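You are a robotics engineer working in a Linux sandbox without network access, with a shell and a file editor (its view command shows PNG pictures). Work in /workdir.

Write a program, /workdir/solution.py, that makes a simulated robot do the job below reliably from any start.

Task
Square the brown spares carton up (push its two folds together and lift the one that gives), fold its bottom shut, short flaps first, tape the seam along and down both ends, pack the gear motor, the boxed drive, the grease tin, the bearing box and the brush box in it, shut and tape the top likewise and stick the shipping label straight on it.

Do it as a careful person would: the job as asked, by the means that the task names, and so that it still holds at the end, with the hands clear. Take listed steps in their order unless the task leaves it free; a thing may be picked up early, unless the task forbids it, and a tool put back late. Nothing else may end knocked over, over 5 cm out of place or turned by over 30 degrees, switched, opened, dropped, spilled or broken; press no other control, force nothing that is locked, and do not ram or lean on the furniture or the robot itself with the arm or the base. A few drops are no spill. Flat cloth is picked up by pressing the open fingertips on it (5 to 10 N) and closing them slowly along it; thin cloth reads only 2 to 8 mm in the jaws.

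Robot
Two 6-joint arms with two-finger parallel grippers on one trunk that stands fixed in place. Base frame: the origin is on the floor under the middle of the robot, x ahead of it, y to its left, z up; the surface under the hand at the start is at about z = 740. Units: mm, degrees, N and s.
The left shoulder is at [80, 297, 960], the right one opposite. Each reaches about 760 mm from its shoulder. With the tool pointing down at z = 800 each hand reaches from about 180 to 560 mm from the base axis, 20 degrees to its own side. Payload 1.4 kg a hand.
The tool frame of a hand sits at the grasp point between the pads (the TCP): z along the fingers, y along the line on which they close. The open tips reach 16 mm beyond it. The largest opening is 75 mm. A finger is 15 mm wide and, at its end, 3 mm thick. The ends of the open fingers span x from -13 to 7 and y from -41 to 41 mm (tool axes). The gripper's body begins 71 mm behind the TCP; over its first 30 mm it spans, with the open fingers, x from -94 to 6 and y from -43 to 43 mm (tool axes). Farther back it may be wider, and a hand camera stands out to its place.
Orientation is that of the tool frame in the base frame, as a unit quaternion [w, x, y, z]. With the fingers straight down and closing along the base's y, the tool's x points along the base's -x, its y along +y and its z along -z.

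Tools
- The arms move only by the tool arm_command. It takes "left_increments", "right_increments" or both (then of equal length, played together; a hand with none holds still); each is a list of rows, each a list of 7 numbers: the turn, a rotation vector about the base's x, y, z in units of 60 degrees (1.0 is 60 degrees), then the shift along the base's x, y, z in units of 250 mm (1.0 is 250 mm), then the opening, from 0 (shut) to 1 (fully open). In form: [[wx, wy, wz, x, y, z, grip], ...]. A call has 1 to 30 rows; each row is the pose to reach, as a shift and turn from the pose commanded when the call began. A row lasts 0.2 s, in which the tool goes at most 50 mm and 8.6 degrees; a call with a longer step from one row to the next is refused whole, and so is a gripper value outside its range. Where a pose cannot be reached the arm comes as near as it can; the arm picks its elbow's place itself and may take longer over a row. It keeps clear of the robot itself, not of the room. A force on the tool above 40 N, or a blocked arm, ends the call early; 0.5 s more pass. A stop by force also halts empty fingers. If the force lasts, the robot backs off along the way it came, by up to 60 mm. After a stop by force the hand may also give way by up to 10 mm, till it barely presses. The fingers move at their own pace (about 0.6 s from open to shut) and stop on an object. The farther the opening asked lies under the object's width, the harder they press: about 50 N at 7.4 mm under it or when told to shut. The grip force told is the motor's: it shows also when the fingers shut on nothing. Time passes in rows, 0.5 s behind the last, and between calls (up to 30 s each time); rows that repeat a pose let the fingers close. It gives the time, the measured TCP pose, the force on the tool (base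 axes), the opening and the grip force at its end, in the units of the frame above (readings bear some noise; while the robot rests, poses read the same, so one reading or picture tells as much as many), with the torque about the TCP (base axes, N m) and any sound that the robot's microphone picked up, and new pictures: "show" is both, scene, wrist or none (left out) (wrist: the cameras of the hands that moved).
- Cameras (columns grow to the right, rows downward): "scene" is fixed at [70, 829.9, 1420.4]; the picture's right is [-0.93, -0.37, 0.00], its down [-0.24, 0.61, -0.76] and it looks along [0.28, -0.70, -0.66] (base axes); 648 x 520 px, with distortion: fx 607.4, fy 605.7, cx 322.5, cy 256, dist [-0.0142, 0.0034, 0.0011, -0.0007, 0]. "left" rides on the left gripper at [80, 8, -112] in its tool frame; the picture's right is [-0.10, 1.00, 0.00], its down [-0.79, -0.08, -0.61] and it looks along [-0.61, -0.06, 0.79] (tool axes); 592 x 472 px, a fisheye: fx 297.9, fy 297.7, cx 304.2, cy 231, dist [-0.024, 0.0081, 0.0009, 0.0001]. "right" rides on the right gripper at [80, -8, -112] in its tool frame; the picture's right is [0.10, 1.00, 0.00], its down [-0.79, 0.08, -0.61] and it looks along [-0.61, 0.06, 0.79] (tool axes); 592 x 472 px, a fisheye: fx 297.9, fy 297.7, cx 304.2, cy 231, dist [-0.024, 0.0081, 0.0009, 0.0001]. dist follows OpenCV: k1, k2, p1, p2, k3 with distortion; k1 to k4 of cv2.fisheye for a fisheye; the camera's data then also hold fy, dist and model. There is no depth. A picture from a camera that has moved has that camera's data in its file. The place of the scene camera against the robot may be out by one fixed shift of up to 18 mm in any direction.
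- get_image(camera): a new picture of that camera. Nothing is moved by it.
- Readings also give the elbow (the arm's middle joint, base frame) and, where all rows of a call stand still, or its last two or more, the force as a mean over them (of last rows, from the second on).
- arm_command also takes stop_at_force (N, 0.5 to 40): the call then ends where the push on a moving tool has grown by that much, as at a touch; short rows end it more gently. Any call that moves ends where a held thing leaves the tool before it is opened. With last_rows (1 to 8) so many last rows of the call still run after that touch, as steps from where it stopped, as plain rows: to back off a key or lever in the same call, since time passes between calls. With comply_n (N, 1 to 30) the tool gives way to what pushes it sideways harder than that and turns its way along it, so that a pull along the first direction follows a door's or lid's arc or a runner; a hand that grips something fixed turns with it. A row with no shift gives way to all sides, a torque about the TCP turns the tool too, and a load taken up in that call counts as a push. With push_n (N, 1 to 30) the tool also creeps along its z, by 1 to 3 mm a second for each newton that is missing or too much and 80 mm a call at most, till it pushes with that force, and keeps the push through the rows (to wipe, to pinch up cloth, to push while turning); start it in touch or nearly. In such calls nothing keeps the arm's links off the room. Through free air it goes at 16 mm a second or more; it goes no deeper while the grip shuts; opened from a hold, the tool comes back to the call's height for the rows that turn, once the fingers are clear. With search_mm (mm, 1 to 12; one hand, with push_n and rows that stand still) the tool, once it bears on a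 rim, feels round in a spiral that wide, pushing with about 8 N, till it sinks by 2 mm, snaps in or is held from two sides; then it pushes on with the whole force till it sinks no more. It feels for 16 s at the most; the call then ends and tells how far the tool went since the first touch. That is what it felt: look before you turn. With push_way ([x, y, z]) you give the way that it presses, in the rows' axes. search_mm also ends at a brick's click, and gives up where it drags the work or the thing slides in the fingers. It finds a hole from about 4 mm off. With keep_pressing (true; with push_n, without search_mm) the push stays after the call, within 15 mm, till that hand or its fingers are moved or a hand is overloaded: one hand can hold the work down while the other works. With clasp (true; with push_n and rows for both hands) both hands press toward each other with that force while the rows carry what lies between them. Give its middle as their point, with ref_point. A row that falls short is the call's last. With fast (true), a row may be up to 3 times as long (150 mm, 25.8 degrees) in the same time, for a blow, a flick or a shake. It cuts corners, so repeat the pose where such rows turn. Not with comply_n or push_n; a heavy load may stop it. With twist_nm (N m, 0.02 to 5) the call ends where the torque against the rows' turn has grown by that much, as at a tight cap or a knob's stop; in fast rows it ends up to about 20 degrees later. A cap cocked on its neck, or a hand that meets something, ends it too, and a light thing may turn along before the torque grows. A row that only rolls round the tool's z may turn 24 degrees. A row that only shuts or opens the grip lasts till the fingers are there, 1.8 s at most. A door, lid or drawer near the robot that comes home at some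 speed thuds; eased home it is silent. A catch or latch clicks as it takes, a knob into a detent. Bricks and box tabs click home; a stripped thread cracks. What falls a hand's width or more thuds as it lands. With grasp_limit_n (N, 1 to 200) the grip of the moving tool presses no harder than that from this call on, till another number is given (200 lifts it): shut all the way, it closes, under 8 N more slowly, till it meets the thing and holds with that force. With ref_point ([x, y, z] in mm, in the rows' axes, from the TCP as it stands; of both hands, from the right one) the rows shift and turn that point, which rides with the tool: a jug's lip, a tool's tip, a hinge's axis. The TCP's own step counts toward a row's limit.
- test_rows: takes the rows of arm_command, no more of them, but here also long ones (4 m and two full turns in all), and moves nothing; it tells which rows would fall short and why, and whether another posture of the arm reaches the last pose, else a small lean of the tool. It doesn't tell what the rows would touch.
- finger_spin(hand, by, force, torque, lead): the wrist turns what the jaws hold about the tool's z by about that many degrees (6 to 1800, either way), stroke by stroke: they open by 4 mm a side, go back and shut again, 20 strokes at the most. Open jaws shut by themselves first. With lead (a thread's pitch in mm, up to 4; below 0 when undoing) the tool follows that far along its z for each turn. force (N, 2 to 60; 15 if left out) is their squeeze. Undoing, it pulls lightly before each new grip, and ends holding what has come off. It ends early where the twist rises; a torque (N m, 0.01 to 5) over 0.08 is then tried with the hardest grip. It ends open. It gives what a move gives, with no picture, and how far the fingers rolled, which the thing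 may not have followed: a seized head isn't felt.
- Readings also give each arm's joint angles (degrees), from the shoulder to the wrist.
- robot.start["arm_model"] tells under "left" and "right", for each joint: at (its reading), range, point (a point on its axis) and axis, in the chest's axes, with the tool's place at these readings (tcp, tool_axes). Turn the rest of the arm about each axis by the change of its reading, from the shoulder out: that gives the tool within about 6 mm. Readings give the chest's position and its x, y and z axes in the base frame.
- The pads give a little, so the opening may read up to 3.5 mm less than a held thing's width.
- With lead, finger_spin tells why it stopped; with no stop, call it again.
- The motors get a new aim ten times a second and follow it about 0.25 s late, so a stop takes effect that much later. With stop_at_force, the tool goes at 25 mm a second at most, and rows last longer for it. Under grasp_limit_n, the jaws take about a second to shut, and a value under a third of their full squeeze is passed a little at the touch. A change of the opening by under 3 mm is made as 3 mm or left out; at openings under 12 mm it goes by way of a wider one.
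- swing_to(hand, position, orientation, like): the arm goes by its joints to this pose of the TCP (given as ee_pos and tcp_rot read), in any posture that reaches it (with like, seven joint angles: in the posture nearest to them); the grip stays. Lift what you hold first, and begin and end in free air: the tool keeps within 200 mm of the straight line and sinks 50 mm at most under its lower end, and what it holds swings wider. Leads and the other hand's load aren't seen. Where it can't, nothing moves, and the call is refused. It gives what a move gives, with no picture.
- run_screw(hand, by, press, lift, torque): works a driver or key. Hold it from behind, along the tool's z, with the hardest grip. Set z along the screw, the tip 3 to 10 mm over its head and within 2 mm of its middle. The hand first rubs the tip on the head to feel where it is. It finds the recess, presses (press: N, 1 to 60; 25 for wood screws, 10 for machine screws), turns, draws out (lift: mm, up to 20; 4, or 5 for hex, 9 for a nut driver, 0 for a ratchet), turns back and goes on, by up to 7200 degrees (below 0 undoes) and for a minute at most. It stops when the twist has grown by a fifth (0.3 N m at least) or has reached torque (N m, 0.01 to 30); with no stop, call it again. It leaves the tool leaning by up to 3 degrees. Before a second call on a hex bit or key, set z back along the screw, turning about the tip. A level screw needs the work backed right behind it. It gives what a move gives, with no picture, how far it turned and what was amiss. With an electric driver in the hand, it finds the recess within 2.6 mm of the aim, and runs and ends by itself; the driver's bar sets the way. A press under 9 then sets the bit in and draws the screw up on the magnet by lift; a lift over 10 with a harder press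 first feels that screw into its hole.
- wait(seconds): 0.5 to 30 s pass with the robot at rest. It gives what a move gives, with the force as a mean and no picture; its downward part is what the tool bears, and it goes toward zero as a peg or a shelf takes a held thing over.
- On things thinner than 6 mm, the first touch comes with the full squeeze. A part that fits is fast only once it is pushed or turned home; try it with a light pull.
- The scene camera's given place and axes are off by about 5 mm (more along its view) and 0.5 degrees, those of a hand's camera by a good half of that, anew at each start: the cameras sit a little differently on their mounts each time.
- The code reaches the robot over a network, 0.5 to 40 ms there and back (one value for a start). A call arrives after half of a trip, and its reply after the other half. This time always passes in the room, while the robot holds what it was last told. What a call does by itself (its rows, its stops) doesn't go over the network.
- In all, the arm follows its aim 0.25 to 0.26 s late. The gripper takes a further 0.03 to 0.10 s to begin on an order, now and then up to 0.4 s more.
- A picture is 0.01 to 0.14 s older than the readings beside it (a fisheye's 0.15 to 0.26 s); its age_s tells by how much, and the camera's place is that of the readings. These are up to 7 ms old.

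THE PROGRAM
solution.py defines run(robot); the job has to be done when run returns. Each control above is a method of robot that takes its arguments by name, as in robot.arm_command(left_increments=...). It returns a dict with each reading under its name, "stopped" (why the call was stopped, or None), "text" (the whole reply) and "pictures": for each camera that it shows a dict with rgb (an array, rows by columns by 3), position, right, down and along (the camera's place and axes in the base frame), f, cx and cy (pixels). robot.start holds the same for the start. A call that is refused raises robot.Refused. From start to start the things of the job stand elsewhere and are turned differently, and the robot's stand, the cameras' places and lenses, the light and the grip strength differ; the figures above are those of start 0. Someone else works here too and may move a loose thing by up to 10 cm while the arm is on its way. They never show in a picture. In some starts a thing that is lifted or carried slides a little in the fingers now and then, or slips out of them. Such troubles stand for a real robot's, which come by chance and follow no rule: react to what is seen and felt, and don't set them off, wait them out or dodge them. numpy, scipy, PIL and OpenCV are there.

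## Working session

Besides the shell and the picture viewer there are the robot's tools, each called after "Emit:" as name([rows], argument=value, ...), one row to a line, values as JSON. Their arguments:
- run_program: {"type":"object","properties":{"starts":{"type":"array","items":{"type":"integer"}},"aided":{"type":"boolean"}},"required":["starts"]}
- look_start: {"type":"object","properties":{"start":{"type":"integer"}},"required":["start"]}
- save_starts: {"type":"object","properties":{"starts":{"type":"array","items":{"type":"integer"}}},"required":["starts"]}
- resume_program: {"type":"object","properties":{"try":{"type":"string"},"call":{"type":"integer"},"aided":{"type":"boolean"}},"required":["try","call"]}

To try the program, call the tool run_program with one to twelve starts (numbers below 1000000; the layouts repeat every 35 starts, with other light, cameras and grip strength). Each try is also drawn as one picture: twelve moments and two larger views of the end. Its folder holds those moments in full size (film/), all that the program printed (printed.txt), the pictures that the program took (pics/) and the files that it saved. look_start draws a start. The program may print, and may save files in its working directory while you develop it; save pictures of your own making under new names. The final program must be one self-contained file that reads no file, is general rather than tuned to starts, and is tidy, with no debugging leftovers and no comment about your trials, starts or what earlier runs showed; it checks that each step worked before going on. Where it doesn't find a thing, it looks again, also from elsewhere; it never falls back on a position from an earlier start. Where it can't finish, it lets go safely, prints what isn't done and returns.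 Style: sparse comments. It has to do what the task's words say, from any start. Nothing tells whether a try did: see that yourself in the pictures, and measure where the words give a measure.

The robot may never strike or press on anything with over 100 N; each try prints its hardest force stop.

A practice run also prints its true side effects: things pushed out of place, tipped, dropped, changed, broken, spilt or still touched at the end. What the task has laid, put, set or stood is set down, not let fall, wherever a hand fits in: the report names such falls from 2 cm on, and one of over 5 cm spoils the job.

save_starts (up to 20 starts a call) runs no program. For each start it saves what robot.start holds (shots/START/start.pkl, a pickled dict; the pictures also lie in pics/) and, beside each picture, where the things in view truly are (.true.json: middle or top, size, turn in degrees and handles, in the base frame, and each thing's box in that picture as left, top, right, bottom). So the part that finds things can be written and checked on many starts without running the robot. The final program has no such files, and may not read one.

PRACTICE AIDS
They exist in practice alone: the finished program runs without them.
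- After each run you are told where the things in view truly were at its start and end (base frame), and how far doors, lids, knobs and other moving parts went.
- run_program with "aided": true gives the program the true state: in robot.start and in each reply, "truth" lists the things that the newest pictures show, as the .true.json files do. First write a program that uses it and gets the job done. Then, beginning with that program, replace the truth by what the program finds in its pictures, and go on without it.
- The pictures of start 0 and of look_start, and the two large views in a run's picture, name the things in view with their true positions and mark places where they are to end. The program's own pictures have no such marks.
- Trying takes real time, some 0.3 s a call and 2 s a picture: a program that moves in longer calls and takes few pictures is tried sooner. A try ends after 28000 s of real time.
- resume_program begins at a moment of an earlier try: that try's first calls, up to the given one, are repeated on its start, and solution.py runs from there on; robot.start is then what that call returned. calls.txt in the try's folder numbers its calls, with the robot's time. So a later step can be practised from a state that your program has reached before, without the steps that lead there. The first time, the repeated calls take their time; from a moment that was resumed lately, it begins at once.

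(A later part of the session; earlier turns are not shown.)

```bash
cd /workdir/src; wc -l *.py; sed -n 1,420p job.py
```

```text
   228 arms.py
   230 core.py
   157 dev.py
   325 eyes.py
   968 job.py
    11 mk.py
   143 world.py
  2062 total


class Job:
    def __init__(self, robot):
        self.arms = Arms(robot)
        self.things, self.corner, self.packed = {}, None, []
        self.gun_home = self.gun_grip = self.label_grip = None
        self.guesses = []  # how else the carton may lie, should the move that is under way fail
        self.load = None  # the hand that holds a loose thing, the thing as it lay, and a way to put it back

    @property
    def carton(self):
        return self.things['carton']

    def boxes(self, *skip):
        rear = block(self.corner + vec(720, 700, 0), 0, (400, 2000, 240))
        return [rear] + [box for name, thing in self.things.items() if name not in skip for box in thing.boxes()]

    def travel(self, skip=(), loads=None, **goals):
        self.arms.travel(goals, self.boxes(*skip), loads)

    def best(self, hand, poses, lo, hi, opening=0, skip=(), cost=None, enough=15, extra=(), load=None):
        """The choice within bounds for which a run of poses is easiest to take."""
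        boxes = TRUNK + self.boxes(*skip) + list(extra)
        balls = hand_balls(opening) if load is None else np.vstack([hand_balls(opening), load])

        def score(x):
            return np.minimum(ease(hand, *poses(x), balls, boxes).min(-1), enough) - (cost(x) if cost else 0)

        x = search(score, lo, hi, size=120)[0]
        return x, ease(hand, *poses(x[None]), balls, boxes).min()

    # Looking

    def views(self, *hands):
        return [View(self.arms.picture(h)) for h in hands]

    def survey(self):
        views = []
        for az, r, z, tilt in ((0, 110, 1135, 10), (20, 170, 1150, 18), (-14, 200, 1155, 20), (5, 270, 1130, 28), (-30, 150, 1140, 15)):
            goals = {}
            for h in HANDS:
                R = aimed(az * SIDE[h], tilt)
                goals[h] = vec(60, 300 * SIDE[h], z) + r * heading(az * SIDE[h]) - R @ CAMERA[h], R, 0
            self.arms.travel(goals, [])
            views += self.views(*HANDS)
            flat = len(views) > 4 and find(views, 'flat carton', [], 1)
            if flat:
                self.corner, self.things = find_all(flat)
                if len(self.things) == len(LOOKS):
                    return self.arms.calibration.learn(flat)
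        found, self.things = [thing.name for thing in self.things.values()], {}
        raise Failed('not found: ' + ', '.join(name for name in LOOKS if name not in found))

    def look(self, target, far, tilt, swing, hands=HANDS):
        """Views of a point, each hand's from its own side."""
        goals = {}
        for h in hands:
            az = azimuth(target - vec(100, 400 * SIDE[h], 0)) + swing * SIDE[h]
            goals[h] = self.arms.viewpoint(h, target, self.boxes(), az, tilt, far, goals.get(OTHER[h]))
        self.travel(**goals)
        return self.views(*hands)

    def others(self, name):
        return [box for other, thing in self.things.items() if other != name for box in thing.boxes()]

    def update_carton(self, views):
        fits = []
        for guess in [self.carton] + self.guesses[::-1]:
            fits += filter(None, [fit_carton(views, guess, self.others('carton'))])
            if fits and fits[-1].support()[1] > .8:
                break
        if not fits:
            return False
        fit = max(fits, key=lambda fit: fit.support()[0])
        self.things['carton'], self.guesses = fit.thing, []
        if fit.support()[1] > .75:
            self.arms.calibration.learn(fit)
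        fit.settled()
        return True

    def confirm_carton(self, within, hands=HANDS):
        """A last look from where the hands are."""
        before = self.carton
        self.update_carton(self.views(*hands))
        if norm(self.carton.centre - before.centre) > within:
            raise Moved('the carton has moved')
        return self.carton

    def see_carton(self):
        c = self.carton
        target = c.lid() if c.name == 'carton' else c.at(-35, 0, .7 * SIZES[c.name][2])
        for far, tilt, swing in ((400 if c.name == 'lying carton' else 340, 38, 0), (430, 28, 25), (400, 45, -20)):
            views = self.look(target, far, tilt, swing)
            if self.update_carton(views):
                c = self.carton
                if c.name == 'carton' and (c.taped or is_taped(views, c)):
                    c.taped, c.labelled, c.flaps[:] = True, is_labelled(views, c), 90
                return
        raise Failed('the carton is not as it should be')

    def spot(self, name, views, within=130):
        """Brings the place of a loose thing up to date, as the hand that looks at it has to go by it. Tells whether it was seen."""
        old = self.things[name]
        old = Thing(name, old.centre, old.az)
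        fit = find(views, name, self.others(name), norm(GRID - old.centre) < within, old)
        if fit:
            centre = fit.thing.centre - fit.errors[:, 3:].mean(0)
            self.things[name] = Thing(name, centre, old.az + wrap(fit.thing.az - old.az, LOOKS[name][2]), centre[2])
        return bool(fit)

    def confirm(self, name, hand, within, needed=True):
        """A last look at a loose thing from where the hand is."""
        before = self.things[name]
        if not self.spot(name, self.views(hand)) and needed:
            raise Failed('the %s is not where it was' % name)
        now = self.things[name]
        if norm(now.centre - before.centre) > within or abs(wrap(now.az - before.az, 180)) > 18:
            raise Moved('the %s has moved' % name)

    def find_again(self, name):
        place = self.things[name].centre
        hands = [h for h in HANDS if SIDE[h] * place[1] > -100]
        return any(self.spot(name, self.look(place, *view, hands), within)
                   for within, *view in ((150, 300, 20, 0), (350, 380, 30, 35), (550, 380, 25, -35)))

    def work_place(self, ahead=385):
        """The spot nearest the middle of both arms' reach where the carton can be turned."""
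        boxes = self.boxes('carton') + (self.gun_home.boxes() if self.gun_home else [])

        def score(x):
            p = vec(x[:, 0], x[:, 1], TABLE + 10)
            return np.minimum(gaps(p, 165, boxes), 0) + 3 * np.minimum(on_table(p, self.corner) - 105, 0) - .3 * norm(x - (ahead, 0))

        return vec(*search(score, (300, -150), (600, 200))[0], TABLE)

    # Squaring

    def slide_flat(self):
        """Drags the flat carton under two fingertips to where both hands have room at its folds."""
        arms, boxes = self.arms, TRUNK + self.boxes('carton')
        around, share = self.others('carton'), np.linspace(0, 1, 5)[:, None]
        around = marked(around, edge_marks(around, 25))

        def score(x):
            flat = self.carton
            centre, A = vec(x[:, :1], x[:, 1:2], TABLE), rot(Z, x[:, 2:3])
            rooms = [ease(h, centre + apply(A, p), A @ R, hand_balls(70 * k), boxes).min(-1)
                     for k, h in enumerate(HANDS) for p, R in [fold_poses(h, x[:, 3 + 2 * k:5 + 2 * k])]]
            passing = (around - (flat.centre + share * (centre - flat.centre))[:, :, None]) @ rot(Z, flat.az + share.T * (x[:, 2:3] - flat.az))
            clear = (np.abs(passing) - vec(*SIZES[flat.name]) / 2)[..., :2].max(-1).min(-1)
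            rooms += [clear[:, -1], 3 * (clear.min(1) - np.minimum(clear[:, 0], 5)) + 20, on_table(centre[:, 0], self.corner) - 85]
            return -np.maximum(20 - np.array(rooms), 0).sum(0) - np.abs(x - (385, 0, 0, *FOLD_CHOICE[2] * 2)) @ (.05, .02, .15, .2, .1, .2, .1)

        x, room = search(score, (300, -200, -30, *FOLD_CHOICE[0] * 2), (600, 200, 30, *FOLD_CHOICE[1] * 2), size=180, rounds=12)
        goal = Thing('flat carton', x, x[2])
        along = np.clip(400 - (x[0] + self.carton.centre[0]) / 2, -40, 45)
        self.note('slide', x, room, 'from', self.carton.centre[:2], self.carton.az)

        def at(place, up=0, press=0, drag=0):
            points = [[flat.at(along, 135 * SIDE[h], 10 + up) for flat in (place, self.carton, goal)] for h in HANDS]
            return [pushing(h, p, aimed(place.az - 15 * SIDE[h], 6), drag * unit(end - start) * ramp(norm(end - start), 0, 30) - press * Z) for h, (p, start, end) in zip(HANDS, points)]

        for _ in range(3):
            flat = self.carton
            if norm(flat.centre - goal.centre) < 16 and abs(flat.az - goal.az) < 5:
                return
            self.travel(**dict(zip(HANDS, at(flat, 45))))
            self.confirm_carton(25)
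            arms.both([at(flat, 10), at(flat, 0, 8)], speed=50)
            arms.both([at(flat, 0, 8, 3), at(goal, 0, 8, 3)], speed=50)
            self.note('dragged', [(arms.tip(h) - goal.centre) @ rot(Z, goal.az) for h in HANDS])
            arms.both([at(goal), at(goal, 45)], speed=60)
            self.things['carton'] = goal
            self.see_carton()

    def square(self):
        """The left fingertips stop one fold. A right pad pushes and lifts the other, and bends the tube well past square."""
        self.slide_flat()
        arms, flat = self.arms, self.carton

        def choose(hand, opening):
            def poses(x):
                p, R = fold_poses(hand, x)
                return flat.centre + p @ rot(Z, flat.az).T, rot(Z, flat.az) @ R

            return self.best(hand, poses, *FOLD_CHOICE[:2], opening, ['carton'], lambda x: np.abs(x - FOLD_CHOICE[2]) @ (.2, .15))

        (x, room), (y, more) = choose('left', 0), choose('right', 70)
        self.note('square', x, room, y, more)
        A, C = vec(x[1], 206, 0), vec(y[1], -208, 0)

        def waypoint(hand, point, R, force):
            turn = rot(Z, flat.az)
            return pushing(hand, flat.at(*point), turn @ R, turn @ force, 70 / 75 * (hand == 'right'))

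        def at(angle, push, press=0, stand=10, by=0 * Z):
            way = vec(0, cos(.41 * angle), -sin(.41 * angle))
            return (waypoint('left', *stopping(angle, x[0], A + by), -push * way * Y - stand * Z),
                    waypoint('right', *lifting(angle, y[0], C + by), push * way - press * Z))

        def tips():
            return (np.stack([arms.tip('left'), arms.tip('right') - 35 * arms.pose('right')[1][:, 1]]) - flat.centre) @ rot(Z, flat.az)

        self.travel(**dict(zip(HANDS, at(2, 0, 0, 0, 70 * Z))))
        flat = self.confirm_carton(25)
        arms.both([at(2, 0, 0, 0, 20 * Z)], speed=80)
        arms.both([at(2, 0, 4, 8)], speed=30)
        A, floor = tips()
        for height in (8, 6, 10, 4):  # the pad's edge has to meet the fold between its two layers, or the carton stays flat
            C = floor + height * Z
            arms.track({'right': at(2, 0)[1]}, within=1, tries=2, most=3)
            arms.shift('right', 42 * heading(flat.az + 90), speed=35)
            A, C = tips()
            arms.both([at(2, 7)], speed=50)
            span = norm(np.subtract(*tips()))
            arms.both([at(*stage) for stage in ((3, 12), (4.5, 17), (4.5, 22), (7, 22), (11, 22), (18, 17), (30, 10), (45, 7))], speed=40)
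            self.note('opened', height, span, span - norm(np.subtract(*tips())))
            if norm(np.subtract(*tips())) < 335:
                raise Failed('the fingers have slipped over a fold')
            if span - norm(np.subtract(*tips())) > 14:
                break
            arms.both([at(14, 7), at(2, 4), at(2, 0)], speed=60)
        else:
            raise Failed('the carton does not open')
        self.guesses = [flat, Lying('tube', flat.at(0, 77), flat.az)]
        arms.both([at(65, 5), at(88, 3.5)], speed=60)
        shift = float(np.clip((self.work_place() - flat.at(0, 77)) @ heading(flat.az + 90), -170, -50)) * Y
        arms.both([at(88, 3.5, 0, 0, 10 * Z), at(88, 3.5, 0, 0, 10 * Z + shift), at(90, 3, 9, 0, shift)], speed=70)
        self.things['carton'] = Lying('tube', flat.at(*(77 * Y + shift)), flat.az)
        self.watch('shifted')
        arms.move({'left': [at(90, 0, 0, 0, shift + by)[0] for by in ((0, 30, 25), (-40, 60, 200), (-60, 150, 220))]}, speed=180)
        arms.move({'right': [at(*stage, by=shift)[1] for stage in ((100, 2.5, 8), (112, 1.5, 7), (124, 1, 7), (136, 1, 8))]}, speed=60)
        self.watch('over')
        arms.ask('wait', seconds=8)
        arms.move({'right': [at(angle, 0, press, by=shift)[1] for angle, press in ((124, 3), (112, 2), (100, 1), (88, 0))]
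                   + [at(88, 0, by=shift + vec(0, -25, 60))[1]]}, speed=80)
        self.guesses = [flat]
        self.see_carton()

    def stand_up(self):
        """Tips the lying tube over its far end by its upper long flap, so that its bottom comes up."""
        arms, tube, place = self.arms, self.carton, self.work_place()
        pivots = tube.at(131), place - HALF[1] * X
        # Each stage: the tube's tilt, the share of the way, the lift, the flap's bend, and how far the fingers are over its edge.
        tilt, share, lift, bend, depth = np.array([(0, 0, 0, 32, -32), (0, 0, 0, 32, 18), (15, 0, 0, 17, 18), (31, 0, 0, 0, 18), (31, 0, 25, 0, 18),
                                                   (50, .5, 25, 0, 18), (70, 1, 25, 0, 18), (70, 1, 0, 0, 18), (80, 1, 0, 0, 18), (90, 1, 0, 0, 18),
                                                   (90, 1, 0, 0, -28)], float).T[..., None]

        def poses(x, s):
            A = rot(Z, tube.az * (1 - share[:, 0])) @ rot(Y, tilt[:, 0])
            F = A @ rot(Y, bend[:, 0])
            aside = s * (x[:, 1:] + (18 - depth.T) * sin(x[:, :1]))
            p = pivots[0] + share * (pivots[1] - pivots[0]) + lift * Z + apply(A, vec(-262, aside, 165))
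            return p + depth * F[..., 0], F @ rot(Z, -s * x[:, :1]) @ frame(X, s * Y)

        options = {h: self.best(h, partial(poses, s=SIDE[h]), (0, -25), (60, 60), 60, ['carton'], lambda x: np.abs(x - (30, 0)) @ (.1, .15)) for h in HANDS}
        hand = max(HANDS, key=lambda h: options[h][1] - .1 * options[h][0][1])
        self.note('stand', options)
        way = list(zip(*(a[0] for a in poses(options[hand][0][None], SIDE[hand]))))
        self.rest(OTHER[hand])
        self.travel(**{hand: (*way[0], .8)})
        arms.move({hand: [(*way[1], .8), (*way[1], .5), (*way[2], .35), (*way[3], .2)]}, speed=70)
        self.pinch(hand)
        self.guesses = [Carton(place, 90, STANDING)]
        arms.move({hand: [(*pose, 0) for pose in way[4:7]]}, speed=80)
        arms.move({hand: [(*pose, 0) for pose in way[7:10]]}, speed=50)
        self.release(hand, way[10], self.guesses[0])

    def pinch(self, *hands):
        self.arms.move({h: [(*self.arms.aim(h)[:2], 0)] for h in hands}, hold=3, grasp_limit_n=200)
        if not all(1.2 < self.arms.opening(h) < 6 for h in hands):
            raise Failed('no flap between the fingers at %.1f mm' % self.arms.opening(hands[0]))

    def release(self, hand, away, carton):
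        """Lets go of the carton where it has been set down, and looks at it."""
        self.things['carton'], self.guesses = carton, []
        self.arms.grip(hand, .5)
        self.arms.move({hand: [(*away, .5)]})
        self.see_carton()

    def rest(self, *hands):
        goals = {}
        for h in hands:
            goals[h] = vec(290, 290 * SIDE[h], 1040), aimed(-15 * SIDE[h], 25), 0
        self.travel(**goals)

    def turn_carton(self, place, az):
        """Carries the carton by an upright long flap to a place, with its seam toward az."""
        arms, c = self.arms, self.carton
        share = np.linspace(0, 1, 7)
        skew, along = (g.reshape(-1, 1) for g in np.meshgrid(np.arange(-10, 56, 5.0), np.arange(-45, 46, 15.0)))
        boxes, options = TRUNK + self.boxes('carton'), []
        for hand, k, back, by in product(HANDS, (1, 3), (0, 180), wrap(az - c.az, 180) + vec(-180, 0, 180)):
            if abs(by) < 125 and abs(c.flaps[k]) < 15:
                p = c.centre + share[:, None] * (place - c.centre) + apply(rot(Z, by * share), c.crease(k) - c.centre + 60 * Z + along[..., None] * c.out(0))
                R = aimed(c.az + back + by * share, skew)
                room = np.minimum(ease(hand, p + 12 * Z, R, hand_balls(50), boxes).min(-1), ease(hand, p[:, 0], R[:, 0], PALM, c.boxes()))
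                room = np.minimum(room, joints_for(hand, p[:, ::6] + 50 * Z, R[:, ::6])[1].min(-1) + 5)
                score = np.minimum(room, 15) - .08 * np.abs(along[:, 0]) - .02 * abs(by) - .03 * np.abs(skew[:, 0])
                i = score.argmax()
                options.append((score[i], hand, p[i], R[i], by))
        score, hand, p, R, by = max(options, key=lambda option: option[0])
        self.note('turn', score, hand, by)
        self.rest(OTHER[hand])
        self.travel(**{hand: (p[0] + 50 * Z, R[0], .65)})
        arms.move({hand: [(p[0], R[0], .65)]}, speed=70)
        self.pinch(hand)
        self.guesses = [Carton(c.centre + f * (place - c.centre), wrap(c.az + f * by - 30, 180) + 30, c.hinge, c.flaps) for f in (.33, .67, 1)]
        arms.move({hand: [(a + 14 * Z, b, 0) for a, b in zip(p, R)]}, speed=80, turn=30)
        arms.move({hand: [(p[-1], R[-1], 0)]}, speed=30)
        self.release(hand, (p[-1] + 50 * Z, R[-1]), self.guesses[-1])

    # Folding

    def fork(self, hand, x, inward, up, lean):
        """Open jaws at a hand's flap: the upper fingertip folds it, the lower one centres the carton from outside the wall."""
        c, s = self.carton, SIDE[hand]
        k = c.facing(s * Y)
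        S = aimed(azimuth(-c.out(k)), lean, -90 * s)
        R = S @ rot(-Y, x[:, 1:])
        upper = c.crease(k) - inward[:, None] * c.out(k) + up[:, None] * Z + x[:, :1, None] * S[..., 0]
        return upper - TIP * R[..., 2] - 38 * R[..., 1] * np.sign(R[..., 2:, 1]), R

    def fold_pair(self, deep, dwell=.5):
        """Folds the flaps to the left and right together, as far as the last of the given stages, and lets go."""
        arms, c = self.arms, self.carton
        splayed = bool(c.flaps[[c.facing(Y), c.facing(-Y)]].min() < -12)
        there = [(-72, 50, 45)] * splayed + [(-30, 50, 45), (0, 48, 45), (28, 47, 45), (48, 42, 45), (54, 20, 42)] + deep
        stages = np.array(there + deep[-2::-1] + [(52, 15, 38), (40, 50, 42), (5, 80, 42), (-35, 85, 45)], float)
        boxes = TRUNK + self.boxes('carton') + [box for k in range(4) if k % 2 != c.facing(Y) % 2 for box in c.boxes()[2 * k:2 * k + 2]]

        def score(x):
            room = [ease(h, *self.fork(h, x[:, (0, 1 + i)], *stages.T), hand_balls(75), boxes).min(-1) for i, h in enumerate(HANDS)]
            return np.minimum(np.minimum(*room), 14) - np.abs(x - (15, 0, 0)) @ (.08, .08, .08)

        x, room = search(score, (0, -10, -10), (50, 30, 30), size=60, rounds=5)
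        self.note('fork', x, room)
        ways = {h: [(p, R, 1) for p, R in zip(*(a[0] for a in self.fork(h, x[None, (0, 1 + i)], *stages.T)))] for i, h in enumerate(HANDS)}
        last = len(there) - 1
        self.travel(**{h: way[0] for h, way in ways.items()})
        arms.move({h: way[1:2] for h, way in ways.items()}, speed=70)
        for k in range(2, last):
            arms.track({h: way[k] for h, way in ways.items()}, tries=1)
        arms.track({h: way[last] for h, way in ways.items()}, within=2.5, tries=4)
        arms.ask('wait', seconds=dwell)
        self.watch('over')
        arms.move({h: way[last + 1:] for h, way in ways.items()}, speed=90)

    def fold_short(self):
        self.fold_pair([(54, 0, 35), (48, -24, 27), (44, -33, 23) if self.packed else (34, -44, 19)], 28 if self.packed else 5)
        self.carton.flaps[::2] = 88
        self.see_carton()

    def bending(self, hand, stages, lo, hi, best):
        """Poses for pinching the flap on a hand's side, at stages (the flap's angle, the distance from its crease)."""
        c, s = self.carton, SIDE[hand]
        k = c.facing(s * Y)
        angle, up = np.array(stages, float).T
        F = rot(Z, c.az + 90 * k) @ rot(-Y, angle)

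        def poses(x):
            return c.crease(k) + apply(F, vec(0, s * x[:, 1:], up)), F @ aimed(-90 * s, x[:, :1])

        x, room = self.best(hand, poses, lo, hi, 30, ['carton'], lambda x: np.abs(x - best) @ (.1, .1))
        self.note('bend', x, room)
        return list(zip(*(a[0] for a in poses(x[None]))))

    def start_long_flap(self):
        """Bends the left long flap over the short ones, while the right hand's open fingers between them hold both down."""
        arms, c = self.arms, self.carton
        k = c.facing(Y)
        bent = Carton(c.centre, c.az, c.hinge, 30 * (np.arange(4) == k)).boxes()

        def poses(x):
            return tipped(c.at(0, 0, c.hinge - TABLE + vec(105, 25, -17)) - x[:, 1:, None] * c.out(k), aimed(azimuth(c.out(k)), x[:, :1]).repeat(3, 1))[:2]

        x, room = self.best('right', poses, (15, 0), (35, 30), 75, ['carton'], extra=bent[2:4] + bent[6:], enough=30)
        self.note('start', x, room)
        hold = [(p, R, 1) for p, R in zip(*(a[0] for a in poses(x[None])))]
        way = self.bending('left', [(0, 120), (0, 62), (28, 62), (42, 62), (57, 62), (28, 62), (28, 125)], (45, 75), (60, 95), (52, 90))

        def go(stages, grip):
            arms.move({'left': [(*way[k], grip) for k in stages]}, speed=70, turn=25)

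        self.travel(right=hold[0], left=(*way[0], .6))
        go([1], .6)
        self.pinch('left')
        arms.move({'right': hold[1:]}, speed=50)
        self.watch('wedged')
        go([2], 0)
        self.watch('started')
        arms.move({'right': [hold[1], hold[0], (hold[0][0] - 110 * c.out(k) + 20 * Z, *hold[0][1:])]}, speed=100)
        go([3, 4], 0)
        arms.ask('wait', seconds=12)
        self.watch('bent')
        go([5], 0)
        go([5, 6], .4)
        c.flaps[k] = 30
        self.see_carton()

    def fold_long(self):
        self.fold_pair([(55, 10, 38), (55, 2, 35)])
        self.carton.flaps[1::2] = 50
        self.see_carton()

    def pinning(self, along, force=0, up=0):
        """The left hand's open fingers on both long flaps."""
        c = self.carton
        return pushing('left', c.lid(along, 0, up), aimed(c.az, 29), -force * Z, 1)

    def hold_shut(self):
        arms = self.arms
        self.travel(left=self.pinning(-50, up=75))
        for height in (45, 22, 5, 2):
            arms.track({'left': self.pinning(-50, up=height)}, tries=1)
        arms.move({'left': [self.pinning(-50, 20)]}, speed=40)
        self.carton.flaps[:] = 90
        self.watch('held')
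```

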